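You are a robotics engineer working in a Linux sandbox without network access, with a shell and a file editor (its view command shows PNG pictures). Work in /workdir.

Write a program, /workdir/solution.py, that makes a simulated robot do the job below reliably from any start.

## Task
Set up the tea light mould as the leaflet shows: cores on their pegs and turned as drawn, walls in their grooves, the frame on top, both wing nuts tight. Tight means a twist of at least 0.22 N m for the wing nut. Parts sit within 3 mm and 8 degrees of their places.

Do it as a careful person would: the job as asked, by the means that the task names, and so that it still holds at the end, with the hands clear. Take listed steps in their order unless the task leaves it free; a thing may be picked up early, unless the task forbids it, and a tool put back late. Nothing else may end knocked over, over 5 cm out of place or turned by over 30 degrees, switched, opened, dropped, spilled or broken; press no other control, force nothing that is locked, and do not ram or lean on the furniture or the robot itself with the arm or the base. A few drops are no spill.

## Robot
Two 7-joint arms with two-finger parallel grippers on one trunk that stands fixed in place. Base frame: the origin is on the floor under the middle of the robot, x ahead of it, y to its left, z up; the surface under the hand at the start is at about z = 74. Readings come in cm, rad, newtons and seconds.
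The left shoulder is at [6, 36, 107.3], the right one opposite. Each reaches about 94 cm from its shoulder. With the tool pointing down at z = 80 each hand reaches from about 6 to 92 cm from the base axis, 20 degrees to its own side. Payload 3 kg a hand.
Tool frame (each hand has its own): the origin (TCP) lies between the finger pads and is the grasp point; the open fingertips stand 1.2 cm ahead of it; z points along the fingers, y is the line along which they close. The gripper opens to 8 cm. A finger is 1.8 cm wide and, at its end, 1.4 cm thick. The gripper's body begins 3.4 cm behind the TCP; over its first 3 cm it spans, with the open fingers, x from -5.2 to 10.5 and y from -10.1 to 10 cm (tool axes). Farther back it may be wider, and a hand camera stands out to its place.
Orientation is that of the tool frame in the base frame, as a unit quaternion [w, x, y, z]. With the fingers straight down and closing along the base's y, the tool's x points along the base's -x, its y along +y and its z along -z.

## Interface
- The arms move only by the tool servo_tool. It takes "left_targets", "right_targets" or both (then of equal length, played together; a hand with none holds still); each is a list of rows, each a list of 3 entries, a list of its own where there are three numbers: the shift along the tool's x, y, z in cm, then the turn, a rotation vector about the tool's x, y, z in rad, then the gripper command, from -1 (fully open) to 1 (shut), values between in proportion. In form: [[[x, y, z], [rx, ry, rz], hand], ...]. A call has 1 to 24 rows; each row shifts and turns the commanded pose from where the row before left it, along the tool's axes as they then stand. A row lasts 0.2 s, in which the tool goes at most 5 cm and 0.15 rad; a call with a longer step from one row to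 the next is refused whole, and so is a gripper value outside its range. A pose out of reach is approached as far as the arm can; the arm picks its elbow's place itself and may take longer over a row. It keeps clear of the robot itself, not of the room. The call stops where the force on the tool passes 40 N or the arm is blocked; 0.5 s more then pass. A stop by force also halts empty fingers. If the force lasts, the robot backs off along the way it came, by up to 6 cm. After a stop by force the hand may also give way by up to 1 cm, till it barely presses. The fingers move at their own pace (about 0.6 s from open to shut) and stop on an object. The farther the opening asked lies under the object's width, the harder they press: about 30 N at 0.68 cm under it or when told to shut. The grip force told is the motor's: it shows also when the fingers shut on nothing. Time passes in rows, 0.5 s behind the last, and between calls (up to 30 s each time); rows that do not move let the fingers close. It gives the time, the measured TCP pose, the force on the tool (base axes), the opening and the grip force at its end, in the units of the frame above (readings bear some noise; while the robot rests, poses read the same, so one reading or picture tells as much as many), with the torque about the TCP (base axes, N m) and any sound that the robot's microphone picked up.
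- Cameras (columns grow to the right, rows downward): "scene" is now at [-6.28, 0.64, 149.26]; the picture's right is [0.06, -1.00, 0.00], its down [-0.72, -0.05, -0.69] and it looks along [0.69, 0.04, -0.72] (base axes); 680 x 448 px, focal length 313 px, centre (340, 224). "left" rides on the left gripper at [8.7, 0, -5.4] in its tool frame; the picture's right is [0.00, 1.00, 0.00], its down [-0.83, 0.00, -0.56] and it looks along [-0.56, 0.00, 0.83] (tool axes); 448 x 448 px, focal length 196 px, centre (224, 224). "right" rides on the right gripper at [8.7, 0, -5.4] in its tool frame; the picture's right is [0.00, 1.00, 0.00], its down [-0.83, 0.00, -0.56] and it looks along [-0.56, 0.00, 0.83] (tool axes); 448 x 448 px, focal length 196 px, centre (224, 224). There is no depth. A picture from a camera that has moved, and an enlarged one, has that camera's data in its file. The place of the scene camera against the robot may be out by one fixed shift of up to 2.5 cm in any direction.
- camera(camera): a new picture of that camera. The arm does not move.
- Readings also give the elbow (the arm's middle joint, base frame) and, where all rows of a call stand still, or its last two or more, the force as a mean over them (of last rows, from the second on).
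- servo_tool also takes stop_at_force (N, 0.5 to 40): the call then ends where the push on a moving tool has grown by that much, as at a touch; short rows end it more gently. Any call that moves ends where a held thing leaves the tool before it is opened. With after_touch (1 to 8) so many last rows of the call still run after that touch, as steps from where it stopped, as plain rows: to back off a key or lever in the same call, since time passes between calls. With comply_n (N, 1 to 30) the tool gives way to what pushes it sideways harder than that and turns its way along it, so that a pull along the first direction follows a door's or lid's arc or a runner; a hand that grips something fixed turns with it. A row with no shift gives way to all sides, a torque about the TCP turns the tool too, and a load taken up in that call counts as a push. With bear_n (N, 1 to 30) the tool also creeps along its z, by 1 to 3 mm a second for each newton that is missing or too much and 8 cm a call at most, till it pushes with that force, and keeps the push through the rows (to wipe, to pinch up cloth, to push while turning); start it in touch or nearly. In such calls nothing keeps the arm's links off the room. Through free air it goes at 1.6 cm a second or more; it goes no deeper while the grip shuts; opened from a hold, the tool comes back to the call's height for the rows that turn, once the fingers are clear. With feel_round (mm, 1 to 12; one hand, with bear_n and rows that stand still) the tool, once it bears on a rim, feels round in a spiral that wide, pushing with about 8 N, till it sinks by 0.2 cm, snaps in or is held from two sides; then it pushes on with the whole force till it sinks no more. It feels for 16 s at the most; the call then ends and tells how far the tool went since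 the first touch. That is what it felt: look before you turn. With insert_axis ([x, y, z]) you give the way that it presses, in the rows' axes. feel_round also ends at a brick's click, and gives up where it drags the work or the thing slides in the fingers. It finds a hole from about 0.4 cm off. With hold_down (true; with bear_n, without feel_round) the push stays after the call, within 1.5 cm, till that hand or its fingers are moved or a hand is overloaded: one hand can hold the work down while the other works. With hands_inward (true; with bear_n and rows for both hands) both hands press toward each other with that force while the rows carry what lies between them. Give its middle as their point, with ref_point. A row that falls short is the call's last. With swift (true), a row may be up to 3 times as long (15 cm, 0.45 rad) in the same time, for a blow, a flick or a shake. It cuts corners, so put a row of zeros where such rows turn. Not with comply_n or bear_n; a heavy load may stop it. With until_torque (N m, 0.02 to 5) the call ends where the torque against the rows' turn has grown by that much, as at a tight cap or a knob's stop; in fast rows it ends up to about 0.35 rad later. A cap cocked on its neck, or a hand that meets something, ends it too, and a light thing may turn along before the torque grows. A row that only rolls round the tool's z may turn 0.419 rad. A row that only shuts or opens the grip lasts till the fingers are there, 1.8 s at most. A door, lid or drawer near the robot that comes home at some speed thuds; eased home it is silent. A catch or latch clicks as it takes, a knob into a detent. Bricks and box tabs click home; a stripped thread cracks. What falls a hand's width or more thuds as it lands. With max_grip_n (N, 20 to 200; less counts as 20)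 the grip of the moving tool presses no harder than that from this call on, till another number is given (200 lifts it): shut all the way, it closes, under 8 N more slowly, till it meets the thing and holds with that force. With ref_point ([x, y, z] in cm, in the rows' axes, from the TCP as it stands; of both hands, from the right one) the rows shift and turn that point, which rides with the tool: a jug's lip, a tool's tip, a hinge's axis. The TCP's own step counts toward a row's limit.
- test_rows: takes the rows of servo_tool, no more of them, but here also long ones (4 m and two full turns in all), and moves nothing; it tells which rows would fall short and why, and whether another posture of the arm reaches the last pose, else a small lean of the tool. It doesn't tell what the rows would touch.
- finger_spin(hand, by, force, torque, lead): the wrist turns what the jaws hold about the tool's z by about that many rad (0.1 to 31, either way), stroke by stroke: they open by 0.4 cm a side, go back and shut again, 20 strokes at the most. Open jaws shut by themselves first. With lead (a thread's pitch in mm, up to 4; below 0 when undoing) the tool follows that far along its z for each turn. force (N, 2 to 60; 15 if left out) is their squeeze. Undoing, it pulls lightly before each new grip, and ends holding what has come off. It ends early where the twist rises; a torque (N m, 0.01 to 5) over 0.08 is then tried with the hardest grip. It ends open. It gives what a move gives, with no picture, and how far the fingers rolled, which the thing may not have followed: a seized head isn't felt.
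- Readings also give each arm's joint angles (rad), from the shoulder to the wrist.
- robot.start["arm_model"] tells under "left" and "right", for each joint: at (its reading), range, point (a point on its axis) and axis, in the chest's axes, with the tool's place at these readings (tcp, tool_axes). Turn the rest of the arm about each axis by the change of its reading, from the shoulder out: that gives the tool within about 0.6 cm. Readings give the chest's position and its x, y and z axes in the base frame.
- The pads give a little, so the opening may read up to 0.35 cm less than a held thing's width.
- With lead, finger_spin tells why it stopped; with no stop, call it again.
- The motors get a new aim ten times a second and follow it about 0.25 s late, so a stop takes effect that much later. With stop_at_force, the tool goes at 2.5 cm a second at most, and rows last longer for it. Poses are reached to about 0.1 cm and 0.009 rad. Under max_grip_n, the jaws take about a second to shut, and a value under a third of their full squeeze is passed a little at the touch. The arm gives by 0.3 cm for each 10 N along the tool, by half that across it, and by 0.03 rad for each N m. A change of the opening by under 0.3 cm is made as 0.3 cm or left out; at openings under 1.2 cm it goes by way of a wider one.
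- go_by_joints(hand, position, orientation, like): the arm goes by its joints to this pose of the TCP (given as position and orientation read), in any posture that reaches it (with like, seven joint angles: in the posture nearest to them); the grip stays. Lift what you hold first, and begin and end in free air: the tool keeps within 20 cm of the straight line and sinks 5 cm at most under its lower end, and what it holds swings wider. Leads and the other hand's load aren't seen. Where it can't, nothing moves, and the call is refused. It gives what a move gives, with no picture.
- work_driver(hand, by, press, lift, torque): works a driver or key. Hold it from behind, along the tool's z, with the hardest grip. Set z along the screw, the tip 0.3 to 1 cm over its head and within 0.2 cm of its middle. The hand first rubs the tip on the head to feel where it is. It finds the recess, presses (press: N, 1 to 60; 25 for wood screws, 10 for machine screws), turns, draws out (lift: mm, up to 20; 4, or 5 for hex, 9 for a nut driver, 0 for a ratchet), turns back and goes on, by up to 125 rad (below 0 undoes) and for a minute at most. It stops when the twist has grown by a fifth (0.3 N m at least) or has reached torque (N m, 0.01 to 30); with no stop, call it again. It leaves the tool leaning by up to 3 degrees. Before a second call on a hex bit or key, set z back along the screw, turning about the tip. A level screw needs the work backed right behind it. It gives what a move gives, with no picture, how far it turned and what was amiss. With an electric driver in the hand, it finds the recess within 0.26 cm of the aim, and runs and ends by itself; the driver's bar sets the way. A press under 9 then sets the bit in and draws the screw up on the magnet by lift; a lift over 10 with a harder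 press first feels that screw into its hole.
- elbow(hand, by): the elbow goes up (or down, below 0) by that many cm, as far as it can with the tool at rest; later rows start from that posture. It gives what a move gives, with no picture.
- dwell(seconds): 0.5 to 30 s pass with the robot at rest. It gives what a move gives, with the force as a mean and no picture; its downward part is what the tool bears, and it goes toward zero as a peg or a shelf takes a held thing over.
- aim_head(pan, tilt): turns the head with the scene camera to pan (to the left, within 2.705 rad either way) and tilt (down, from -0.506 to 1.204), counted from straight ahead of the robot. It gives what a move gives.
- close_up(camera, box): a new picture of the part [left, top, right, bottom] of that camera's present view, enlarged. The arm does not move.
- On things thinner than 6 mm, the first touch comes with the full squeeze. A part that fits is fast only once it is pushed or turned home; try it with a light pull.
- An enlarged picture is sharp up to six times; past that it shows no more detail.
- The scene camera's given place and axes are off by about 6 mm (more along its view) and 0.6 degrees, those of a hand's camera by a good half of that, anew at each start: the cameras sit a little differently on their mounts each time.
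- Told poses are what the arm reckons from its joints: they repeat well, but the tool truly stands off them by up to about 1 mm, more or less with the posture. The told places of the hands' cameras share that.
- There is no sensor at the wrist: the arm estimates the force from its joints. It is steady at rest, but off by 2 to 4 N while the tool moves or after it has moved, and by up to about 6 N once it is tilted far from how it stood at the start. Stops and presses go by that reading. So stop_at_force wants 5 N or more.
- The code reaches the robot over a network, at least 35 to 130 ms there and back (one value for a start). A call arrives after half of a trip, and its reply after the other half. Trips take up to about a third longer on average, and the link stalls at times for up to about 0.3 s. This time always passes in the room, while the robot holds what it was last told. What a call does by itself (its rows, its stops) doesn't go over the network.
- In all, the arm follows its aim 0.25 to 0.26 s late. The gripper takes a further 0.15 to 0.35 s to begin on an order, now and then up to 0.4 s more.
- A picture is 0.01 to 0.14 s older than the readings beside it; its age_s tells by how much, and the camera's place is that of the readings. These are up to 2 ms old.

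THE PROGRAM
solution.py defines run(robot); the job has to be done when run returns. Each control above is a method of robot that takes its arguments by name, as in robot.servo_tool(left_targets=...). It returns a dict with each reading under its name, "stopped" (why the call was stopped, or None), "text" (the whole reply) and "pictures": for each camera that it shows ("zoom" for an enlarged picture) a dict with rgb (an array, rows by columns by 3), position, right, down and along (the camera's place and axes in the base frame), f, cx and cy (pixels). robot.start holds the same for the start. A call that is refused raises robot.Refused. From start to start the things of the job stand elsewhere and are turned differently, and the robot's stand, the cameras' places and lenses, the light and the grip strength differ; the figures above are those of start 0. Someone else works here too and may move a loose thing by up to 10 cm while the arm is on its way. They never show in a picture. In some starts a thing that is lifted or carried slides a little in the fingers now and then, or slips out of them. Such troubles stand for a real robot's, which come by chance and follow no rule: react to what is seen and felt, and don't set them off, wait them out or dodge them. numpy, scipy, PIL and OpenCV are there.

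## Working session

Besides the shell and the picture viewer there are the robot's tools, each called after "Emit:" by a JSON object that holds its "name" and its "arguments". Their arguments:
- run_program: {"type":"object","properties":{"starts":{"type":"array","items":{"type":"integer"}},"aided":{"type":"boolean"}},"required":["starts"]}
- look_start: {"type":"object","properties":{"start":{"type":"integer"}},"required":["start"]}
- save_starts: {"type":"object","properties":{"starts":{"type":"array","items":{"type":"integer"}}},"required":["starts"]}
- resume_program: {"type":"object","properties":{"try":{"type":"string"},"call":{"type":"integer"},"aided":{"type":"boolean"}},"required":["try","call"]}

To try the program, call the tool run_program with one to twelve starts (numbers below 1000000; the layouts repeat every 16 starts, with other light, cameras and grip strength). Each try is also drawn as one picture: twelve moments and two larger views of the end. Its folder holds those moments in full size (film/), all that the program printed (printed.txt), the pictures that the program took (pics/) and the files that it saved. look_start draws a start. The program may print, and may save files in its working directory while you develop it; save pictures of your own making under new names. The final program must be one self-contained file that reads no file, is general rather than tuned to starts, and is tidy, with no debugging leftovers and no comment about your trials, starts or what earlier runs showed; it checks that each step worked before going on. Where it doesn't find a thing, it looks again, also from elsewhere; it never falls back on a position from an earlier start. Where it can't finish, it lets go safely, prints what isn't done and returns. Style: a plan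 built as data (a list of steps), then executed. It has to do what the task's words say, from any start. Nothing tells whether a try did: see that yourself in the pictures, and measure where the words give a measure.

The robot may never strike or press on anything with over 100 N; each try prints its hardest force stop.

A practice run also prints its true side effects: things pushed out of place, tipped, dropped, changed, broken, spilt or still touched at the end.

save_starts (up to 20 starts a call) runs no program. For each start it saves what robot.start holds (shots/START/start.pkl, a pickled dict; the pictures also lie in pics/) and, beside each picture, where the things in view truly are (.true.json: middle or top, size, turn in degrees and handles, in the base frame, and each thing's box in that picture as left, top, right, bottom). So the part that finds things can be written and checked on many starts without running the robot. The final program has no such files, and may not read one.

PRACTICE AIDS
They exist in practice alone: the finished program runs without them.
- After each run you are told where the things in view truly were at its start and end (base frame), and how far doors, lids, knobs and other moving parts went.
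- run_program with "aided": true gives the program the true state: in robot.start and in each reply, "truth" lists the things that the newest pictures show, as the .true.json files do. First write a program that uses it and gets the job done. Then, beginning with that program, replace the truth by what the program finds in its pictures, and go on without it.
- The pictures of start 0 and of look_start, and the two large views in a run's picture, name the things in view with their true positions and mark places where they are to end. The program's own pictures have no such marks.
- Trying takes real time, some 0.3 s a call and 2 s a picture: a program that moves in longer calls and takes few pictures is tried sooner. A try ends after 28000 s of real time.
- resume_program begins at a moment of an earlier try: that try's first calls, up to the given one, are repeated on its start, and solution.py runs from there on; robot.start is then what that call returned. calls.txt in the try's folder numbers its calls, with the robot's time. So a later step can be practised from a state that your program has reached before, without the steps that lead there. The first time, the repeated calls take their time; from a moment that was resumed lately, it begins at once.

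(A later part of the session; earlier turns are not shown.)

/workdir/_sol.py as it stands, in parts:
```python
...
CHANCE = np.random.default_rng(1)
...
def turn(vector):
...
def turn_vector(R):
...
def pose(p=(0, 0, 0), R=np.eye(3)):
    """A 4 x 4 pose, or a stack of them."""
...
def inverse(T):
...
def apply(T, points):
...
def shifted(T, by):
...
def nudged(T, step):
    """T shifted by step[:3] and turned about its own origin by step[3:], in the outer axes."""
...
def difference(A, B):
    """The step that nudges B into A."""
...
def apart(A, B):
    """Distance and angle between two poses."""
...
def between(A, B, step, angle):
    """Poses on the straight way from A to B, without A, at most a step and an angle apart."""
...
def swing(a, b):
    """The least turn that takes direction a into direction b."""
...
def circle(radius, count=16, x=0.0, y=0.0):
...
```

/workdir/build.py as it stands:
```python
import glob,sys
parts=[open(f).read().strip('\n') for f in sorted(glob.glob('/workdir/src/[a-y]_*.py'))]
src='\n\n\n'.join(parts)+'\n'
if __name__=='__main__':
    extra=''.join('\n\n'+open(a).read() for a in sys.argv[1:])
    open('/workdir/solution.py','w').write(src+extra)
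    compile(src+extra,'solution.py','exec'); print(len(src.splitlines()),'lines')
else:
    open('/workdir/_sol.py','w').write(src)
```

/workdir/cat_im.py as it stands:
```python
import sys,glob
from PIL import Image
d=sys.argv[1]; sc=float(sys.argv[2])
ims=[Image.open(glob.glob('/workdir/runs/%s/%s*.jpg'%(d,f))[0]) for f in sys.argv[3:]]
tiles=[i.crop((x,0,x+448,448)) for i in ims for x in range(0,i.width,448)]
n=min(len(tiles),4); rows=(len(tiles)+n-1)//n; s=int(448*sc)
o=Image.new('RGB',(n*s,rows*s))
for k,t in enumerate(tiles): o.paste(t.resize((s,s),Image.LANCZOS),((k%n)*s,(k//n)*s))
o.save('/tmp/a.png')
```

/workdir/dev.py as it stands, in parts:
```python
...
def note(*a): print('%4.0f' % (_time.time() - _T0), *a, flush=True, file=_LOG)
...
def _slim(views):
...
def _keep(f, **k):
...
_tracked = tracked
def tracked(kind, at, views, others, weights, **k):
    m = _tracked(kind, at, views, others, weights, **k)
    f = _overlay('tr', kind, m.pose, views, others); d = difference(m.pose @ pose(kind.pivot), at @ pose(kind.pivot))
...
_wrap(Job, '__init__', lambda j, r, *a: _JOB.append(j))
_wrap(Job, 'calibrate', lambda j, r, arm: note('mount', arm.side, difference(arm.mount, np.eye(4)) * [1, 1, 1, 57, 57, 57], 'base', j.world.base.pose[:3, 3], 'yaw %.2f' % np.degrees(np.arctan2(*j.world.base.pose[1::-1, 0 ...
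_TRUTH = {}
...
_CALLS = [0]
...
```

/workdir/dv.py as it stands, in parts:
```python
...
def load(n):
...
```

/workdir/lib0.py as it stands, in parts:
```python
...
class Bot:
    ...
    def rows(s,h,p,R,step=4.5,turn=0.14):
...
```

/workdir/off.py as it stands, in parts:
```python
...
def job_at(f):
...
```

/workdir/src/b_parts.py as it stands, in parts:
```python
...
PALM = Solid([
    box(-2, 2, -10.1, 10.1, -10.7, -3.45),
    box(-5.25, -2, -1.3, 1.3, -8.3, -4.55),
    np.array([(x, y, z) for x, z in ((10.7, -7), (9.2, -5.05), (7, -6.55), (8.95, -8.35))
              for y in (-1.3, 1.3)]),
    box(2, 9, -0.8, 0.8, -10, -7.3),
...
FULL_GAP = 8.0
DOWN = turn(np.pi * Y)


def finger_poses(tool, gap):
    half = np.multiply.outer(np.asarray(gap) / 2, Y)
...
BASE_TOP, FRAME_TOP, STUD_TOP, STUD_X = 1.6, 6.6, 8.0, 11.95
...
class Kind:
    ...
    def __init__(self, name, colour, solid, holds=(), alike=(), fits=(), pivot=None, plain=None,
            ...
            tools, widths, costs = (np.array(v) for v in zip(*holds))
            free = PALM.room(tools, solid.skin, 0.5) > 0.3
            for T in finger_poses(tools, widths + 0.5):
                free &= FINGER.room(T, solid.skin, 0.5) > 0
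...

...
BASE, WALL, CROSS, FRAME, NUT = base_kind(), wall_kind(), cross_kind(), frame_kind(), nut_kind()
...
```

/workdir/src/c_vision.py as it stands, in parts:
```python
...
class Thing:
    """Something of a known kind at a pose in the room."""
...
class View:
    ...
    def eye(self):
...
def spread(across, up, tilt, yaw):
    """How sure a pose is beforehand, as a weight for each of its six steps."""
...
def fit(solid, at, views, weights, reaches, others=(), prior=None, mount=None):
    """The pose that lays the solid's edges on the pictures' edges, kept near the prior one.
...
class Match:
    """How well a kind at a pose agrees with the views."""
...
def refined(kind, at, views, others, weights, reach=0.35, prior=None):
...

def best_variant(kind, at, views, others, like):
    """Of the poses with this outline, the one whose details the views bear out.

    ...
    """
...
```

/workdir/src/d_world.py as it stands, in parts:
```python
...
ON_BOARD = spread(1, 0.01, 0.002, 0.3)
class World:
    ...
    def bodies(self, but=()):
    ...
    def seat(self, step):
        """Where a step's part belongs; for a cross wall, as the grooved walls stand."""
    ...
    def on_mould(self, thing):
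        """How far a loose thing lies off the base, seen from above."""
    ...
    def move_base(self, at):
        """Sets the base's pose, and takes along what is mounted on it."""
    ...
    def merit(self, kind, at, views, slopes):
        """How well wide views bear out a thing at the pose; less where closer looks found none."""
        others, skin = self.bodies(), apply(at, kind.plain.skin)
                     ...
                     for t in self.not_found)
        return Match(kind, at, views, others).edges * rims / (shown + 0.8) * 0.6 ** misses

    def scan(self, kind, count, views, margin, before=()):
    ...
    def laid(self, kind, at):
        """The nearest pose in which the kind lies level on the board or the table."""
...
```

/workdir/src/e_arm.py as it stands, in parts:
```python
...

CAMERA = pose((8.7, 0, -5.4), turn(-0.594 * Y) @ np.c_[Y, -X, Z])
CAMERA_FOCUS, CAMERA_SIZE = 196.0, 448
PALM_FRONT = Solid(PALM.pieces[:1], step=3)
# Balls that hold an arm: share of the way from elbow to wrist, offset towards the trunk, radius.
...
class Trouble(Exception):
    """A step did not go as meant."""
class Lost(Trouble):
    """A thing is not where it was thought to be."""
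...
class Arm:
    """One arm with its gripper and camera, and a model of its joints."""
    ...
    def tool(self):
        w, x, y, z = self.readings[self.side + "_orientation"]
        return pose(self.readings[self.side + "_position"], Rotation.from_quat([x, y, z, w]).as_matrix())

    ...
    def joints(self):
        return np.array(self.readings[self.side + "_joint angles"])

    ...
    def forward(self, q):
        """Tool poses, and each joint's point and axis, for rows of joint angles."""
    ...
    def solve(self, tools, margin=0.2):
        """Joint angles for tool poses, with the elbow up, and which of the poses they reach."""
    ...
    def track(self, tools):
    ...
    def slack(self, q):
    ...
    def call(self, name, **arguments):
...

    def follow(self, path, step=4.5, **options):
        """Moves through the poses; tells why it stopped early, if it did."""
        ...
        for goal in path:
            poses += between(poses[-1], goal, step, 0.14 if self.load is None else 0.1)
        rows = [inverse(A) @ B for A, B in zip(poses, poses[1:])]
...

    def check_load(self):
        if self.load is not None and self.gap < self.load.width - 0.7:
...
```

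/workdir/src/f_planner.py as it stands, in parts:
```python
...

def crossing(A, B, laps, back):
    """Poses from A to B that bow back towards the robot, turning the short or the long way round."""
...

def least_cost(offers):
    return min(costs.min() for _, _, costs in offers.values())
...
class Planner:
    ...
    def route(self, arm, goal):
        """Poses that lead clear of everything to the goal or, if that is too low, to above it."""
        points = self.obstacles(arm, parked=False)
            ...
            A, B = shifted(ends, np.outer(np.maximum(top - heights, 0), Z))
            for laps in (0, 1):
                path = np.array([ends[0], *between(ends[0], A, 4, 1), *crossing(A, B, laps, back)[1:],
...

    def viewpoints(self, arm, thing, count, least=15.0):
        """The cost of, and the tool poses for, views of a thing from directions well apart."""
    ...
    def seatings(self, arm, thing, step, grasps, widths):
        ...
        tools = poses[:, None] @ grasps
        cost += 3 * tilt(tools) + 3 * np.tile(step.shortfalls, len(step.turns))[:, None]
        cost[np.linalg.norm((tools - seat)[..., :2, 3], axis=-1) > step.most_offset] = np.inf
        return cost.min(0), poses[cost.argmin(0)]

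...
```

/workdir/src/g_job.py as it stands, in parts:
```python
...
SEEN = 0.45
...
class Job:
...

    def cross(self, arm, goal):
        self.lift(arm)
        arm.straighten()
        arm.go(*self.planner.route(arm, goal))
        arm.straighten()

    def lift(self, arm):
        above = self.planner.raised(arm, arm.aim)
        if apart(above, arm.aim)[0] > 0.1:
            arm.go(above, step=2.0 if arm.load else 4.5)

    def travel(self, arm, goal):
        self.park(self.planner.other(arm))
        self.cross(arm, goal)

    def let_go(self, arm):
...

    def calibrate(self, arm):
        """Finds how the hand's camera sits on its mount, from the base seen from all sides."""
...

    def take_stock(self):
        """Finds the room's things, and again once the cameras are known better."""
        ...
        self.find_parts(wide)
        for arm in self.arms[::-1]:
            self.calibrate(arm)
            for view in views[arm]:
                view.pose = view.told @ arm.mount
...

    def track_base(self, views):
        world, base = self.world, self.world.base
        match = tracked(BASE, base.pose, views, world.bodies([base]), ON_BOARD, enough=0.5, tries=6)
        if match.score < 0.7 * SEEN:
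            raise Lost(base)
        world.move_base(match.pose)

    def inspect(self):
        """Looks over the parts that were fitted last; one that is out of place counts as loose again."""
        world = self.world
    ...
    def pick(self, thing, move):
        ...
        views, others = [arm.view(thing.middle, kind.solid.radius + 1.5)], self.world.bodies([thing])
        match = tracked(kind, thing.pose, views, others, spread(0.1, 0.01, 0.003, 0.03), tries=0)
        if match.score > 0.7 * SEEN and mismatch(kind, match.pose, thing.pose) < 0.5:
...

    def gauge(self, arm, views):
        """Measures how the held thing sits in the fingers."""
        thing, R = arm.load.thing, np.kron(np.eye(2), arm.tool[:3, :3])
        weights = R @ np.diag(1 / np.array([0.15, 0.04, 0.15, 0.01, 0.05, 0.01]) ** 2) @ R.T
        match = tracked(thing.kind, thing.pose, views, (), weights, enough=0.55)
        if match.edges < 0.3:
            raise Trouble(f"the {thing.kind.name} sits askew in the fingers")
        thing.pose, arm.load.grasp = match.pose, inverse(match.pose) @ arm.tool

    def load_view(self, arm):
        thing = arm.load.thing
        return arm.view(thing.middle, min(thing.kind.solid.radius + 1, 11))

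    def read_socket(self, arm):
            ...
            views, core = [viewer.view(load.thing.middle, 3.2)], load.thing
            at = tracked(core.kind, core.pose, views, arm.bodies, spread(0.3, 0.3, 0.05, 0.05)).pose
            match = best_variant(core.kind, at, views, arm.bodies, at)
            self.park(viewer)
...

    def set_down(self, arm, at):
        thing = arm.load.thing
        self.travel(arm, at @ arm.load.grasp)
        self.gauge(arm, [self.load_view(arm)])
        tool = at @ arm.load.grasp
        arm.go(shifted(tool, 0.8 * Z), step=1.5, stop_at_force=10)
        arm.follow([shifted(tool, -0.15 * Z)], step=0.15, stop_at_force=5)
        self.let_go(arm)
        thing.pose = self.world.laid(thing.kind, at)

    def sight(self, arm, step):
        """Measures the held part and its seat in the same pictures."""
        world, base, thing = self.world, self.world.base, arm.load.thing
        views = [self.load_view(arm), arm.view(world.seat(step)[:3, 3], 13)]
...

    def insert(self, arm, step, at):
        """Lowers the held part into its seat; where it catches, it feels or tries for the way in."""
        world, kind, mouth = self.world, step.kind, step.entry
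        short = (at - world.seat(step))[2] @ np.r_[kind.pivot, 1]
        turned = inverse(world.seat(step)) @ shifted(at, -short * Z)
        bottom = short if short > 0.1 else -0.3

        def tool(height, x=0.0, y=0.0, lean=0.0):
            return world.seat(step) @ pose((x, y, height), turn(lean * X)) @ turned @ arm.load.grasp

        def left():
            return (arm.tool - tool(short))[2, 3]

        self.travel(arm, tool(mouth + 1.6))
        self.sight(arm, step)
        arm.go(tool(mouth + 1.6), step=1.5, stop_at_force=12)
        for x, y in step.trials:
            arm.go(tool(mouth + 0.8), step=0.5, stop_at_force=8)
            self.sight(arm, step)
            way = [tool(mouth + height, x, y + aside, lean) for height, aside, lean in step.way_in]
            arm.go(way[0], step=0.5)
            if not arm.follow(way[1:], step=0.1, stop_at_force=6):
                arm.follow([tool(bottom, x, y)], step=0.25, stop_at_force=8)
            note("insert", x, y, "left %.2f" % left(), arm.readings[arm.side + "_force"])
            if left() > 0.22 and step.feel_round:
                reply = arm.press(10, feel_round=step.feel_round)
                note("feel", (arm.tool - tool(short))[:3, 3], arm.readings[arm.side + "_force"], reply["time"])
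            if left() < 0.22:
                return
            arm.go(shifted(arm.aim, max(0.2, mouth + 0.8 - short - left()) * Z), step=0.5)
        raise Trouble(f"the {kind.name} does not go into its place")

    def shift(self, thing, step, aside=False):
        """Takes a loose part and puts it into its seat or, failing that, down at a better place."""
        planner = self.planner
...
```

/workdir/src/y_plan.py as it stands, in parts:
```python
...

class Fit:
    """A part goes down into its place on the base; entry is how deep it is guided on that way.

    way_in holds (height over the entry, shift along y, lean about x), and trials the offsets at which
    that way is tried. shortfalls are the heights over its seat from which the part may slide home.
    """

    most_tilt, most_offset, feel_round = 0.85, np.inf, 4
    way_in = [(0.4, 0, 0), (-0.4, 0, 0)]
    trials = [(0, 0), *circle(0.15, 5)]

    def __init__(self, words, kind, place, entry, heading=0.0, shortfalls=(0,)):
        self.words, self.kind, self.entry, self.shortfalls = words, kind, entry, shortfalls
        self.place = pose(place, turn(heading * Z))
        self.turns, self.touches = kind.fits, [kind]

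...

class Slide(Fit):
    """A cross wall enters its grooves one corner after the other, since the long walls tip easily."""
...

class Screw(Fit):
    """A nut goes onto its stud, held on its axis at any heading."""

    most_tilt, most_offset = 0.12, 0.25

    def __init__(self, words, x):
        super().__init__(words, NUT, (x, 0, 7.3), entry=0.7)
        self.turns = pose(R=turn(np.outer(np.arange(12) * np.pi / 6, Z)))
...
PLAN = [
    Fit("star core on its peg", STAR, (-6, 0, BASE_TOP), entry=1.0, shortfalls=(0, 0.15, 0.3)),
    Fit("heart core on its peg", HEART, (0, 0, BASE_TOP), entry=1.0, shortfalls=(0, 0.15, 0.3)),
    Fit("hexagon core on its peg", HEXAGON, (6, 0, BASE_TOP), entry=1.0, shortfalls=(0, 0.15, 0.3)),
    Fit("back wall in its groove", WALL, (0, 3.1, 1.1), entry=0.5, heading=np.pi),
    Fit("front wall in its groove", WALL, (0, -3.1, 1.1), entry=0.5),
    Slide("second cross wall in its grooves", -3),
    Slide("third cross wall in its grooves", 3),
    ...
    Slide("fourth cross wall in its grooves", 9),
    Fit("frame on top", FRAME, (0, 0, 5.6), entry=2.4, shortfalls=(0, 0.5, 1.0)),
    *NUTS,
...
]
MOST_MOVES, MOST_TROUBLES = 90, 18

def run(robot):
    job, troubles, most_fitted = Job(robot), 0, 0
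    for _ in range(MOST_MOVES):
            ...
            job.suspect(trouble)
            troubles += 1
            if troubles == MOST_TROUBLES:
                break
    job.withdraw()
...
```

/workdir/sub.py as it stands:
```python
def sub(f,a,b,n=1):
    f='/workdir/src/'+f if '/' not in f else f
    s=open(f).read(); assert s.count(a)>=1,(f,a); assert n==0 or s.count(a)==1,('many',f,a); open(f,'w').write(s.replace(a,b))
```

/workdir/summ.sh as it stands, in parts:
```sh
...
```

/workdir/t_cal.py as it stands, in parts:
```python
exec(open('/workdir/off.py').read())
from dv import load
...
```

View /tmp/a.png

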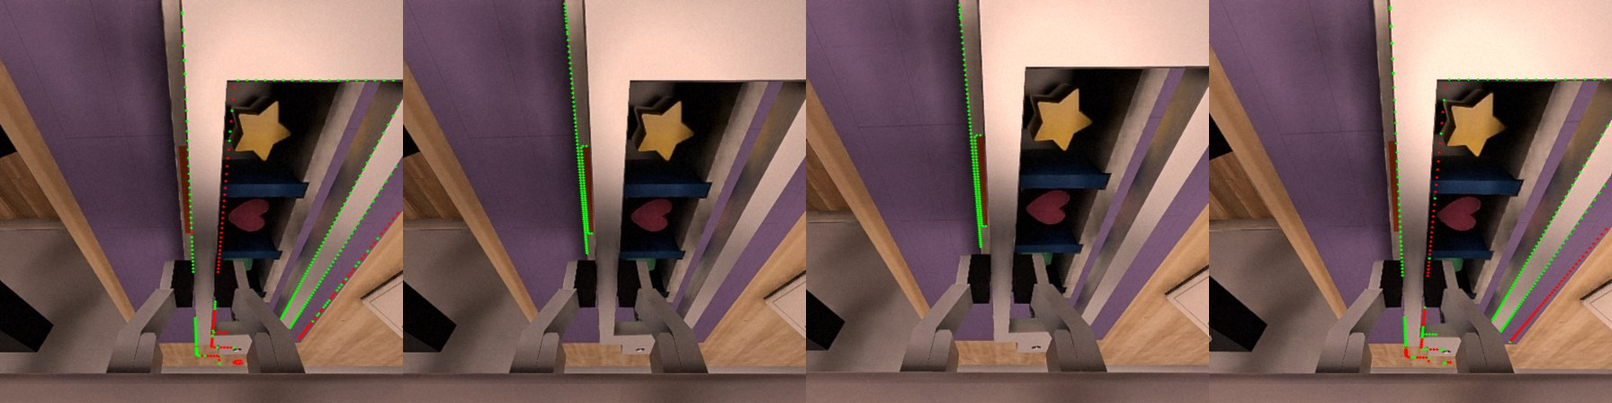

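```bash
cd /workdir
cat > /tmp/e2.py <<'EOF'
from sub import sub
def swap(f, a, b, new):
    f = '/workdir/src/' + f; s = open(f).read(); i = s.index(a); j = s.index(b, i) if b else len(s)
    open(f, 'w').write(s[:i] + new + s[j:])
swap('f_planner.py', 'def crossing(', 'def least_cost', '''def crossing(arm, A, B, back):
    """Poses from A to B that bow back towards the robot, turning as an even move of the joints would."""
    a, b = arm.track(between(arm.aim, A, 6, 1))[-1], arm.solve(B[None], margin=0)[0][0]

    def turns(count):
        return arm.forward(np.linspace(a, b, count))[0][:, :3, :3]

    angle = np.linalg.norm(turn_vector(turns(9)[1:] @ np.swapaxes(turns(9)[:-1], 1, 2)), axis=1).sum()
    count = int(2 + max((np.linalg.norm((B - A)[:3, 3]) + 2 * abs(back)) / 4.2, angle / 0.09))
    s = np.linspace(0, 1, count)[:, None]
    way = pose(A[:3, 3] + s * (B - A)[:3, 3] - back * np.sin(np.pi * s) ** 0.5 * X, turns(count))
    return [*way[1:-1], B]


''')
swap('f_planner.py', '            for laps in (0, 1):', '    def viewpoints(', '''            path = [ends[0], *between(ends[0], A, 4, 1), *crossing(arm, A, B, back), *between(B, ends[1], 4, 1)]
            halves = [nudged(P, difference(Q, P) / 2) for P, Q in zip(path, path[1:])]
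            room, lowest = self.clearance(arm, np.array(path + halves), points)
            if room.min() > need and lowest.min() > min(SAFE_HEIGHT, lowest[0]) - 0.5:
                q = arm.track(path)
                free = arm.slack(q).min() > min(0.03, arm.slack(q[0]).min() - 0.01)
                if free and self.link_room(arm, q, points).min() > link_need and arm.can_follow(path):
                    return [T for T, before in zip(path[1:], path) if not np.allclose(T, before)]
        return None

''')
sub('f_planner.py', '"""Poses that lead clear of everything to the goal or, if that is too low, to above it."""', '"""Poses that lead clear of everything to the goal or, if that is too low, to above it; or None."""')
swap('e_arm.py', '    def follow(self, path', '    def check_load(', '''    def rows(self, poses):
        steps = [inverse(A) @ B for A, B in zip(poses, poses[1:])]
        return {self.side + "_targets": [[T[:3, 3].tolist(), turn_vector(T[:3, :3]).tolist(), self.order]
                                         for T in steps]}

    def can_follow(self, path):
        some = np.unique(np.linspace(0, len(path) - 1, 25).round().astype(int))
        reply = self.robot.test_rows(**self.rows([path[k] for k in some]))
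        return "row" not in str(reply.get(self.side + " hand would fall short"))

    def follow(self, path, step=4.5, **options):
        """Moves through the poses; tells why it stopped early, if it did."""
        poses = [self.aim]
        for goal in path:
            poses += between(poses[-1], goal, step, 0.14 if self.load is None else 0.1)
        for first in range(0, len(poses) - 1, 24):
            stopped = self.stretch(poses[first:first + 25], **options)
            if stopped:
                return stopped
        return None

    def stretch(self, poses, **options):
        """One call's worth of poses; a small miss at their end is made up for once."""
        goal = poses[-1]
        for _ in range(2):
            stopped = self.call("servo_tool", **self.rows([self.aim, *poses[1:]]), **options)["stopped"]
            distance, angle = apart(self.tool, goal)
            there = not stopped and distance < 0.3 and angle < 0.03
            self.aim = nudged(goal, 0.3 * difference(self.tool, goal)) if there else self.tool
            self.check_load()
            if there or stopped or distance > 2 or angle > 0.2:
                break
            poses = [self.aim, *between(self.aim, goal, 1.0, 0.1)]
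        return stopped or (None if distance < 0.5 and angle < 0.05 else "the arm fell short")

''')
sub('e_arm.py', 'between(poses[-1], goal, step, 0.14 if', 'between(poses[-1], goal, step, 0.135 if')
swap('g_job.py', '    def cross(self, arm, goal):', '    def lift(', '''    def cross(self, arm, goal):
        """Goes to the goal, or above it; where no way leads straight there, by way of an easy pose."""
        planner = self.planner
        self.lift(arm)
        for _ in range(3):
            arm.straighten()
            way = planner.route(arm, goal)
            if way is not None:
                arm.go(*way)
                return arm.straighten()
            detours = (planner.route(arm, easy) for easy in planner.easy_poses(arm))
            arm.go(*next(filter(None, detours), []))
        raise Trouble(f"no clear way for the {arm.side} arm")

''')
sub('f_planner.py', '''    def viewpoints(''', '''    def easy_poses(self, arm):
        """Poses high over the board, from which ways lead on in all directions."""
        spots = (50, 18 * arm.sign, 104) + CHANCE.uniform(-6, 6, (3, 3))
        heading = arm.forward(arm.joints[None] * [1, 1, 1, 1, 0, 1, 1])[0][0, :2, 0]
        return [*pose(spots, headed(np.arctan2(*-heading[::-1]) * np.array([1, 0.5, 0]))), shifted(arm.aim, 8 * Z)]

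    def viewpoints(''')
EOF
python3 /tmp/e2.py; cat > t_route.py <<'EOF'
exec(open('/workdir/off.py').read())
job=job_at('runs/030_start6/cp418.pkl'); W=job.world; P=job.planner
Arm.can_follow=lambda s,p:True
rng=np.random.default_rng(3)
def put(a,T,q):
    x,y,z,w=Rotation.from_matrix(T[:3,:3]).as_quat(); a.readings.update({a.side+'_position':T[:3,3],a.side+'_orientation':[w,x,y,z],a.side+'_joint angles':q}); a.aim=T
for a in job.arms:
    o=P.other(a); put(o,P.parking(o),o.solve(P.parking(o)[None])[0][0])
    n=400; T=pose(np.c_[rng.uniform(28,75,n),rng.uniform(-35,40,n),rng.uniform(84,90,n)],headed(rng.uniform(-3.2,3.2,n),rng.choice([0,.5,-.5,.8,.8,.95],n)))
    c=P.ease(a,T,4,P.obstacles(a)); T=T[c<14][:60]; q=a.solve(T)[0]; res=[]; t0=time.time(); dr=[]
    for i in range(len(T)-1):
        put(a,T[i],q[i]); w=P.route(a,T[i+1])
        if w is not None: res.append(0); dr.append(np.abs(a.track(w)[-1]-q[i+1]).max()); continue
        r=2
        for e in P.easy_poses(a):
            put(a,T[i],q[i]); w=P.route(a,e)
            if w is None: continue
            put(a,w[-1],a.solve(w[-1][None])[0][0]); r=1 if P.route(a,T[i+1]) is not None else 3; break
        res.append(r)
        if r>1: print('  fail',r,T[i][:3,3],q[i],T[i+1][:3,3],q[i+1])
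    print(a.side,np.bincount(res),'%.1fs each'%((time.time()-t0)/len(res)),'drift',np.percentile(dr,[50,90,100]))
EOF
python3 t_route.py
```

```text
left [59] 0.1s each drift [0.28 0.79 1.07]
right [59] 0.1s each drift [0.23 0.57 4.81]
```

```bash
cd /workdir && cat >> sub.py <<'EOF'
def swap(f, a, b, new):
    f = '/workdir/src/' + f; s = open(f).read(); i = s.index(a); j = s.index(b, i) if b else len(s)
    open(f, 'w').write(s[:i] + new + s[j:])
EOF
cat > /tmp/e3.py <<'EOF'
from sub import sub, swap
swap('f_planner.py', '    def easy_poses(', '    def viewpoints(', '')
sub('f_planner.py', '''                free = arm.slack(q).min() > min(0.03, arm.slack(q[0]).min() - 0.01)
''', '''                free = arm.slack(q).min() > min(0.03, arm.slack(q[0]).min() - 0.01)
                free &= np.abs(np.diff(q, axis=0)).max() < 0.6
''')
swap('g_job.py', '    def cross(self, arm, goal):', '    def lift(', '''    def cross(self, arm, goal):
        """Goes to the goal, or above it; where no way leads straight there, by way of an easy pose."""
        planner = self.planner
        self.lift(arm)
        for easy in (shifted(arm.aim, 8 * Z), planner.parking(arm), None):
            arm.straighten()
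            way = planner.route(arm, goal)
            if way is not None:
                arm.go(*way)
                return arm.straighten()
            if easy is not None:
                arm.go(*planner.route(arm, easy) or [])
        raise Trouble(f"no clear way for the {arm.side} arm")

''')
# camera distance for grasps
sub('e_arm.py', 'CAMERA = pose((8.7, 0, -5.4), turn(-0.594 * Y) @ np.c_[Y, -X, Z])\nCAMERA_FOCUS, CAMERA_SIZE = 196.0, 448\n', '')
sub('b_parts.py', 'DOWN = turn(np.pi * Y)\n', 'DOWN = turn(np.pi * Y)\nCAMERA = pose((8.7, 0, -5.4), turn(-0.594 * Y) @ np.c_[Y, -X, Z])\nCAMERA_FOCUS, CAMERA_SIZE = 196.0, 448\n')
sub('b_parts.py', '''            free = PALM.room(tools, solid.skin, 0.5) > 0.3
''', '''            outlook = solid.distance(apply(tools, CAMERA[:3, 3]))
            costs = costs + 2 * np.maximum(0, 4 - outlook)
            free = (PALM.room(tools, solid.skin, 0.5) > 0.3) & (outlook > 2)
''')
# tracking with other starts
swap('c_vision.py', 'def tracked(', 'def best_variant(', '''def tracked(kind, at, views, others, weights, starts=()):
    """The match of a thing that should be near the pose; if that is poor, other starts are tried."""
    best = max((refined(kind, at, views, others, weights, reach) for reach in (0.17, 0.5)),
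               key=lambda m: m.edges)
    for start in starts:
        if best.edges < 0.84:
            match = refined(kind, start, views, others, weights, 0.25)
            best = match if match.edges > best.edges + 0.03 else best
    return best


def strayed(at, axes, steps):
    """The pose after each of the steps, which are shifts and turns in the given axes, least first."""
    steps = sorted(steps, key=np.count_nonzero)
    return [axes @ pose(step[:3], turn(step[3:])) @ inverse(axes) @ at for step in steps if any(step)]


''')
swap('g_job.py', '    def track_base(', '    def inspect(', '''    def track_base(self, views):
        world, base = self.world, self.world.base
        steps = itertools.product((0, 0.5, -0.5, 1, -1, 1.5, -1.5), (0, 0.6, -0.6), [0], [0], [0], [0])
        match = tracked(BASE, base.pose, views, world.bodies([base]), ON_BOARD, strayed(base.pose, base.pose, steps))
        if match.score < SEEN:
            raise Lost(base)
        world.move_base(match.pose)

''')
sub('g_job.py', 'spread(0.1, 0.01, 0.003, 0.03), tries=0)', 'spread(0.1, 0.01, 0.003, 0.03))')
swap('g_job.py', '    def gauge(', '    def load_view(', '''    def gauge(self, arm, views):
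        """Measures how the held thing sits in the fingers, between which it may slide and swing."""
        thing, R = arm.load.thing, np.kron(np.eye(2), arm.tool[:3, :3])
        weights = R @ np.diag(1 / np.array([0.2, 0.04, 0.2, 0.01, 0.08, 0.015]) ** 2) @ R.T
        tip = 0.6 / thing.kind.solid.radius
        steps = itertools.product((0, 0.35, -0.35), [0], (0, 0.35, 0.7), [0], (0, tip, -tip), [0])
        match = tracked(thing.kind, thing.pose, views, (), weights, strayed(thing.pose, arm.tool, steps))
        if match.edges < SEEN:
            raise Trouble(f"the {thing.kind.name} sits askew in the fingers")
        thing.pose, arm.load.grasp = match.pose, inverse(match.pose) @ arm.tool

''')
sub('g_job.py', '''            at = tracked(core.kind, core.pose, views, arm.bodies, spread(0.3, 0.3, 0.05, 0.05)).pose
''', '''            starts = shifted(core.pose, CHANCE.normal(size=(16, 3)) * 0.3)
            at = tracked(core.kind, core.pose, views, arm.bodies, spread(0.3, 0.3, 0.05, 0.05), starts).pose
''')
swap('g_job.py', '    def set_down(', '    def sight(', '''    def set_down(self, arm, at):
        """Lowers the held thing till it stands at the pose, or touches before."""
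        thing = arm.load.thing
        self.travel(arm, shifted(at @ arm.load.grasp, 1.5 * Z))
        with contextlib.suppress(Trouble):
            self.gauge(arm, [self.load_view(arm)])
        tool = at @ arm.load.grasp
        if not arm.follow([shifted(tool, 1.2 * Z)], step=1.5, stop_at_force=10):
            arm.follow([shifted(tool, -0.2 * Z)], step=0.15, stop_at_force=5)
        self.let_go(arm)
        thing.pose = self.world.laid(thing.kind, at)

''')
swap('g_job.py', '    def insert(', '    def shift(', '''    def insert(self, arm, step, at):
        """Lowers the held part into its seat; where it catches, it feels or tries for the way in."""
        world, kind, mouth = self.world, step.kind, step.entry
        short = (at - world.seat(step))[2] @ np.r_[kind.pivot, 1]
        turned = inverse(world.seat(step)) @ shifted(at, -short * Z)
        bottom = short if short > 0.1 else -0.3

        def tool(x, y, height, lean=0.0, pitch=0.0):
            return world.seat(step) @ pose((x, y, height), turn((lean, pitch, 0))) @ turned @ arm.load.grasp

        def left():
            return (arm.tool - tool(0, 0, 0))[2, 3]

        self.travel(arm, tool(0, 0, mouth + 1.6))
        self.sight(arm, step)
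        arm.go(tool(0, 0, mouth + 1.6), step=1.5, stop_at_force=12)
        for x, y in step.trials:
            arm.go(tool(0, 0, mouth + 0.8), step=0.5, stop_at_force=8)
            self.sight(arm, step)
            way = [tool(*row) for row in np.add(step.way_in, (x, y, mouth, 0, 0))]
            arm.go(way[0], step=0.5)
            if not arm.follow(way[1:], step=0.1, stop_at_force=step.touch):
                arm.follow([tool(x, y, bottom)], step=0.25, stop_at_force=8)
            note("insert", x, y, "left %.2f" % left(), arm.readings[arm.side + "_force"])
            for options in step.presses:
                if left() > max(step.slides, short + 0.22):
                    arm.press(10, **options)
                    note("feel", options, (arm.tool - tool(0, 0, 0))[:3, 3], arm.readings[arm.side + "_force"], arm.readings["time"])
            if left() < max(step.slides, short + 0.22):
                return
            arm.go(shifted(arm.aim, max(0.2, mouth + 0.8 - left()) * Z), step=0.5)
        raise Trouble(f"the {kind.name} does not go into its place")

''')
swap('y_plan.py', 'class Fit:', '    def __init__(self, words, kind', '''class Fit:
    """A part goes down into its place on the base; entry is how deep it is guided on that way.

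    way_in holds (x, y, height over the entry, turn about x, turn about y), and trials the offsets at
    which that way is tried; touch is the force that ends it, and presses are tried after that.
    From the height slides the part finds home alone; shortfalls are the heights to let it go at.
    """

    most_tilt, most_offset, best_width = 0.85, np.inf, FULL_GAP
    way_in = [(0, 0, 0.4, 0, 0), (0, 0, -0.4, 0, 0)]
    trials = [(0, 0), *circle(0.15, 5)]
    touch, presses = 6, [{}, {"feel_round": 3}]
    slides, shortfalls = 0.4, (0, 0.15, 0.3)

''')
swap('y_plan.py', '    def __init__(self, words, kind', '        self.place = ', '''    def __init__(self, words, kind, place, entry, heading=0.0):
        self.words, self.kind, self.entry = words, kind, entry
''')
swap('y_plan.py', 'class Slide(Fit):', 'class Screw(Fit):', '''class Stand(Fit):
    """A long wall dips one end into its groove, draws it to the groove's end and lowers the other."""

    way_in = [(0.4, 0, 0.8, 0, -0.04), (0.4, 0, 0.15, 0, -0.04), (-0.22, 0, 0.15, 0, -0.04), (-0.22, 0, -0.3, 0, 0)]
    trials = [(0, 0), (0, 0.1), (0, -0.1), (-0.2, 0), (0, 0.2), (0, -0.2)]
    touch, presses = 10, []
    slides, shortfalls = 0.22, (0,)

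    def __init__(self, words, y):
        super().__init__(words, WALL, (0, y, 1.1), entry=0.5, heading=np.pi * (y > 0))


class Slide(Fit):
    """A cross wall enters its grooves one corner after the other, since the long walls tip easily."""

    best_width = 2.0
    way_in = [(0, 0.16, 0.8, 0.13, 0), (0, 0.16, 0, 0.13, 0), (0, -0.16, 0, 0.13, 0), (0, -0.16, -0.45, 0, 0),
              (0, 0, -0.5, 0, 0)]
    trials = [(0, 0), (0.1, 0), (-0.1, 0), (0, 0.2), (0, -0.2), (0.2, 0), (-0.2, 0)]
    presses = []
    slides, shortfalls = 2.6, (1.2, 1.6, 2.0)

    def __init__(self, words, x):
        super().__init__(words, CROSS, (x, 0, BASE_TOP), entry=4.0)
        self.touches = [CROSS, WALL]


class Cover(Fit):
    """The frame goes over both studs."""

    presses = [{"feel_round": 4}]
    slides, shortfalls = 1.3, (0, 0.5, 1.0)

    def __init__(self, words):
        super().__init__(words, FRAME, (0, 0, 5.6), entry=2.4)


''')
sub('y_plan.py', '''    most_tilt, most_offset = 0.12, 0.25
''', '''    most_tilt, most_offset = 0.12, 0.25
    presses = [{"feel_round": 3}]
    slides, shortfalls = 0.22, (0,)
''')
sub('y_plan.py', ', entry=1.0, shortfalls=(0, 0.15, 0.3))', ', entry=1.0)', 0)
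sub('y_plan.py', '''    Fit("back wall in its groove", WALL, (0, 3.1, 1.1), entry=0.5, heading=np.pi),
    Fit("front wall in its groove", WALL, (0, -3.1, 1.1), entry=0.5),
''', '''    Stand("back wall in its groove", 3.1),
    Stand("front wall in its groove", -3.1),
''')
sub('y_plan.py', '''Fit("frame on top", FRAME, (0, 0, 5.6), entry=2.4, shortfalls=(0, 0.5, 1.0)),''', '''Cover("frame on top"),''')
sub('f_planner.py', '''len(step.turns))[:, None]
''', '''len(step.turns))[:, None]
        cost += 12 * (widths > step.best_width)
''')
sub('y_plan.py', 'MOST_MOVES, MOST_TROUBLES = 90, 18', 'MOST_MOVES, MOST_DOUBT = 110, 24')
sub('y_plan.py', '''            troubles += 1
            if troubles == MOST_TROUBLES:
''', '''            if job.doubt > MOST_DOUBT:
''')
sub('y_plan.py', 'job, troubles, most_fitted = Job(robot), 0, 0', 'job, most_fitted = Job(robot), 0')
sub('d_world.py', '''        return Match(kind, at, views, others).edges * rims / (shown + 0.8) * 0.6 ** misses
''', '''        misses += self.base is not None and self.on_mould(Thing(kind, at)) < 0
        return Match(kind, at, views, others).edges * rims / (shown + 0.8) * 0.6 ** misses
''')
sub('d_world.py', 'less where closer looks found none."""', 'less on the mould or where none was found."""')
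swap('g_job.py', '    def calibrate(', '    def take_stock(', '''    def calibrate(self, arm, sure):
        """Finds how the hand's camera sits on its mount, from the base seen from all sides."""
        base, views = self.world.base, []
        for tool in self.planner.viewpoints(arm, base, 5)[1]:
            self.travel(arm, tool)
            views += [arm.view(apply(base.pose, x * X), 10) for x in (-6.5, 6.5)]
        others, mount, at = self.world.bodies([base]), arm.mount, base.pose
        _calviews(arm, views)
        if not sure:
            at = fit(BASE.plain, at, views, ON_BOARD, (1.2, 0.8, 0.5), others)
            at = best_variant(BASE, at, views, others, base.pose).pose
        prior = self.world.laid(BASE, at)
        for _ in range(3):
            at, mount = fit(BASE.solid, at, views, ON_BOARD, (0.6, 0.4, 0.25, 0.17, 0.12, 0.08), others, prior, mount)
        if Match(BASE, at, views, others).edges < 0.65:
            raise Lost(base)
        base.pose, arm.mount = at, mount

''')
sub('g_job.py', '''        for arm in self.arms[::-1]:
            self.calibrate(arm)
''', '''        for sure, arm in enumerate(sorted(self.arms, key=lambda a: self.planner.viewpoints(a, world.base, 5)[0])):
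            self.calibrate(arm, sure)
''')
EOF
python3 /tmp/e3.py && cat >> dev.py <<'EOF'
def _calviews(arm, views): _keep('cal_%s_%d.jpg' % (arm.side, _CALLS[0]), kind='mould base', at=None, views=_slim(views), truth=_TRUTH.get('last'))
EOF
sed -i "s/lambda j, r, arm: note('mount'/lambda j, r, arm, *a: note('mount'/; s/def tracked(kind, at, views, others, weights, \*\*k):/def tracked(kind, at, views, others, weights, *k):/; s/_tracked(kind, at, views, others, weights, \*\*k)/_tracked(kind, at, views, others, weights, *k)/" dev.py
cat > dev_x.py <<'EOF'
_ins = Job.insert
def _grid(self, arm, step, at):
    world, kind, mouth = self.world, step.kind, step.entry
    short = (at - world.seat(step))[2] @ np.r_[kind.pivot, 1]
    turned = inverse(world.seat(step)) @ shifted(at, -short * Z)
    def tool(x, y, height, yaw=0.0): return world.seat(step) @ pose((x, y, height), turn((0, 0, yaw))) @ turned @ arm.load.grasp
    self.travel(arm, tool(0, 0, mouth + 1.6)); self.sight(arm, step); arm.go(tool(0, 0, mouth + 0.8), step=0.5); self.sight(arm, step)
    note('GRID', arm.side, 'tool x in seat', (inverse(world.seat(step)) @ arm.tool)[:3, 0])
    def probe(x, y, yaw=0):
        arm.go(tool(x, y, mouth + 0.3, yaw), step=0.5); arm.follow([tool(x, y, mouth - 0.45, yaw)], step=0.08, stop_at_force=5)
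        d = (arm.tool - tool(0, 0, 0))[2, 3]; arm.go(shifted(arm.aim, (mouth + 0.3 - d) * Z), step=0.5); return d
    for y in (0.16, 0.08, 0, -0.08, -0.16):
        note('GRID', y, np.array([probe(x, y) for x in (-0.16, -0.08, 0, 0.08, 0.16)]))
    note('GRID yaw', np.array([probe(0, 0, a) for a in (-0.1, -0.05, 0.05, 0.1)]))
    r = self.robot.test_rows(left_targets=[[[0, 0, -1], [0, 0, 0], 0]]); note('GRID', r)
    _ins(self, arm, step, at)
Job.insert = _grid
del PLAN[1:]
EOF
python3 build.py dev.py dev_run.py dev_x.py && python3 -c "import solution"
```

```text
2322 lines
```

```bash
cd /workdir && python3 - <<'EOF'
s=open('dev_x.py').read().replace("    _ins(self, arm, step, at)\n","    raise RuntimeError('stop')\n").replace("del PLAN[1:]\n","")
open('dev_x.py','w').write(s)
EOF
python3 build.py dev.py dev_run.py dev_x.py && python3 -c "import solution"
```

```text
2322 lines
```

Emit:
{"name": "run_program", "arguments": {"starts": [0,14,5,1], "aided": true}}

```text
start 0: the program ran to its end; ended at 323 s after 202 calls; force stops 0; side effects: tea star is still touched; picture: runs/031_start0/film.png
truly, at the start (base frame, cm): mould base middle [76.6, 14.8, 78.8], turned -89.0 degrees; star core middle [56.2, -14.4, 76.1], turned -103.0 degrees; heart core middle [65.1, 6.3, 76.1], turned 27.0 degrees; hexagon core middle [47.6, -16.1, 76.1], turned -161.0 degrees; grooved wall middle [72.4, 41.7, 77.0], turned 21.0 degrees; grooved wall middle [72.8, -30.7, 77.0], turned -60.0 degrees; cross wall middle [51.8, 5.0, 76.8], turned -179.0 degrees; cross wall middle [51.0, 45.5, 76.8], turned 55.0 degrees; cross wall middle [68.8, -0.5, 76.8], turned 19.0 degrees; cross wall middle [71.7, -6.7, 76.8], turned -91.0 degrees; clamp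 frame middle [55.7, 16.1, 75.3], turned -5.0 degrees; wing nut middle [45.7, 35.7, 75.5], turned -167.0 degrees; wing nut middle [60.6, -20.1, 75.5], turned 19.0 degrees; work board middle [63.4, 9.9, 74.4], turned -89.0 degrees
truly, at the end (base frame, cm): mould base middle [76.6, 14.6, 78.8], turned -89.0 degrees; star core middle [76.8, 20.8, 79.1], turned -84.0 degrees; heart core middle [65.1, 6.3, 76.1], turned 27.0 degrees; hexagon core middle [47.6, -16.1, 76.1], turned -161.0 degrees; grooved wall middle [72.4, 41.7, 77.0], turned 21.0 degrees; grooved wall middle [72.8, -30.7, 77.0], turned -60.0 degrees; cross wall middle [51.8, 5.0, 76.8], turned -179.0 degrees; cross wall middle [51.0, 45.5, 76.8], turned 55.0 degrees; cross wall middle [68.8, -0.5, 76.8], turned 19.0 degrees; cross wall middle [71.7, -6.7, 76.8], turned -91.0 degrees; clamp frame middle [55.7, 16.1, 75.3], turned -5.0 degrees; wing nut middle [45.7, 35.7, 75.5], turned -167.0 degrees; wing nut middle [60.6, -20.1, 75.5], turned 19.0 degrees; work board middle [63.4, 9.9, 74.4], turned -89.0 degrees; mould leaflet middle [98.4, 10.0, 87.3], turned -77.0 degrees

start 14: the program ran to its end; ended at 362 s after 221 calls; force stops 0; side effects: tea star is still touched; picture: runs/031_start14/film.png
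truly, at the start (base frame, cm): mould base middle [47.3, -9.3, 78.8], turned 87.0 degrees; star core middle [57.1, 4.4, 76.1], turned 151.0 degrees; heart core middle [40.8, 23.2, 76.1], turned 96.0 degrees; hexagon core middle [57.7, -8.3, 76.1], turned 113.0 degrees; grooved wall middle [45.4, 42.1, 77.0], turned 33.0 degrees; grooved wall middle [56.2, -33.8, 77.0], turned -81.0 degrees; cross wall middle [57.3, 40.4, 76.8], turned 175.0 degrees; cross wall middle [60.5, 18.7, 76.8], turned 129.0 degrees; cross wall middle [45.6, -28.9, 76.8], turned 116.0 degrees; cross wall middle [38.8, -35.0, 76.8], turned -151.0 degrees; clamp frame middle [34.8, 3.9, 75.3], turned -91.0 degrees; wing nut middle [59.3, 29.0, 75.5], turned 113.0 degrees; wing nut middle [64.3, -12.8, 74.7], turned -132.0 degrees; mould leaflet middle [79.0, 15.0, 87.3], turned -82.0 degrees; work board middle [46.6, 3.6, 74.4], turned -91.0 degrees
truly, at the end (base frame, cm): mould base middle [47.2, -9.3, 78.8], turned 87.0 degrees; star core middle [46.9, -15.3, 79.0], turned 94.0 degrees; heart core middle [40.8, 23.2, 76.1], turned 96.0 degrees; hexagon core middle [57.7, -8.3, 76.1], turned 113.0 degrees; grooved wall middle [45.4, 42.1, 77.0], turned 33.0 degrees; grooved wall middle [56.2, -33.8, 77.0], turned -81.0 degrees; cross wall middle [57.3, 40.4, 76.8], turned 175.0 degrees; cross wall middle [60.5, 18.7, 76.8], turned 129.0 degrees; cross wall middle [45.6, -28.9, 76.8], turned 116.0 degrees; cross wall middle [38.8, -35.0, 76.8], turned -151.0 degrees; clamp frame middle [34.8, 3.9, 75.3], turned -91.0 degrees; wing nut middle [59.3, 29.0, 75.5], turned 113.0 degrees; wing nut middle [64.3, -12.8, 74.7], turned -132.0 degrees; work board middle [46.6, 3.6, 74.4], turned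 -91.0 degrees; mould leaflet middle [79.0, 15.0, 87.3], turned -82.0 degrees

start 5: the program ran to its end; ended at 327 s after 197 calls; force stops 0; side effects: tea star is still touched; picture: runs/031_start5/film.png
truly, at the start (base frame, cm): mould base middle [65.6, 0.0, 78.8], turned -90.0 degrees; star core middle [77.1, -7.8, 76.1], turned -111.0 degrees; heart core middle [74.6, 8.0, 76.1], turned 1.0 degrees; hexagon core middle [69.0, -37.9, 76.1], turned 145.0 degrees; grooved wall middle [66.0, 39.1, 77.0], turned -32.0 degrees; grooved wall middle [53.7, -31.9, 77.0], turned 87.0 degrees; cross wall middle [69.1, 21.9, 76.8], turned -108.0 degrees; cross wall middle [56.1, 21.0, 76.8], turned 119.0 degrees; cross wall middle [76.0, -19.9, 76.8], turned -46.0 degrees; cross wall middle [64.3, -27.7, 76.8], turned 27.0 degrees; clamp frame middle [53.8, 0.0, 75.3], turned -90.0 degrees; wing nut middle [48.6, 22.0, 75.5], turned -52.0 degrees; wing nut middle [69.5, -28.3, 75.5], turned -117.0 degrees; work board middle [65.6, 0.0, 74.4], turned -90.0 degrees
truly, at the end (base frame, cm): mould base middle [65.6, 0.0, 78.8], turned -90.0 degrees; star core middle [65.9, 6.3, 79.1], turned -89.0 degrees; heart core middle [74.6, 8.0, 76.1], turned 1.0 degrees; grooved wall middle [66.0, 39.1, 77.0], turned -32.0 degrees; grooved wall middle [53.7, -31.9, 77.0], turned 87.0 degrees; cross wall middle [69.1, 21.9, 76.8], turned -108.0 degrees; cross wall middle [56.1, 21.0, 76.8], turned 119.0 degrees; cross wall middle [76.0, -19.9, 76.8], turned -46.0 degrees; cross wall middle [64.3, -27.7, 76.8], turned 27.0 degrees; clamp frame middle [53.8, 0.0, 75.3], turned -90.0 degrees; wing nut middle [48.6, 22.0, 75.5], turned -52.0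 degrees; wing nut middle [69.5, -28.3, 75.5], turned -117.0 degrees; work board middle [65.6, 0.0, 74.4], turned -90.0 degrees; mould leaflet middle [102.5, -5.3, 87.3], turned -106.0 degrees

start 1: the program ran to its end; ended at 321 s after 195 calls; force stops 0; side effects: tea star is still touched; picture: runs/031_start1/film.png
truly, at the start (base frame, cm): mould base middle [51.2, 9.9, 78.8], turned -90.0 degrees; star core middle [60.6, 5.6, 76.1], turned -142.0 degrees; heart core middle [53.3, 38.5, 76.1], turned 87.0 degrees; hexagon core middle [54.2, -33.3, 75.3], turned -141.0 degrees; grooved wall middle [38.7, 44.6, 77.0], turned -53.0 degrees; grooved wall middle [39.9, -24.5, 77.0], turned 149.0 degrees; cross wall middle [59.3, 27.3, 76.8], turned 150.0 degrees; cross wall middle [33.1, 31.4, 76.6], turned -69.0 degrees; cross wall middle [56.0, -12.8, 76.8], turned -36.0 degrees; cross wall middle [43.8, -11.6, 76.8], turned -162.0 degrees; clamp frame middle [39.4, 9.8, 75.3], turned -90.0 degrees; wing nut middle [49.1, 50.0, 75.5], turned -30.0 degrees; wing nut middle [67.4, 1.8, 75.5], turned 110.0 degrees; work board middle [51.2, 9.9, 74.4], turned -90.0 degrees; mould leaflet middle [84.7, 6.1, 87.3], turned -96.0 degrees
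truly, at the end (base frame, cm): mould base middle [51.2, 9.9, 78.8], turned -89.0 degrees; star core middle [51.4, 16.0, 79.0], turned -83.0 degrees; heart core middle [53.3, 38.5, 76.1], turned 87.0 degrees; hexagon core middle [54.2, -33.3, 75.3], turned -141.0 degrees; grooved wall middle [38.7, 44.6, 77.0], turned -53.0 degrees; grooved wall middle [39.9, -24.5, 77.0], turned 149.0 degrees; cross wall middle [59.3, 27.3, 76.8], turned 150.0 degrees; cross wall middle [33.1, 31.4, 76.6], turned -69.0 degrees; cross wall middle [56.0, -12.8, 76.8], turned -36.0 degrees; cross wall middle [43.8, -11.6, 76.8], turned -162.0 degrees; clamp frame middle [39.4, 9.8, 75.3], turned -90.0 degrees; wing nut middle [49.1, 50.0, 75.5], turned -30.0 degrees; wing nut middle [67.4, 1.8, 75.5], turned 110.0 degrees; work board middle [51.2, 9.9, 74.4], turned -90.0 degrees; mould leaflet middle [84.7, 6.1, 87.3], turned -96.0 degrees
```

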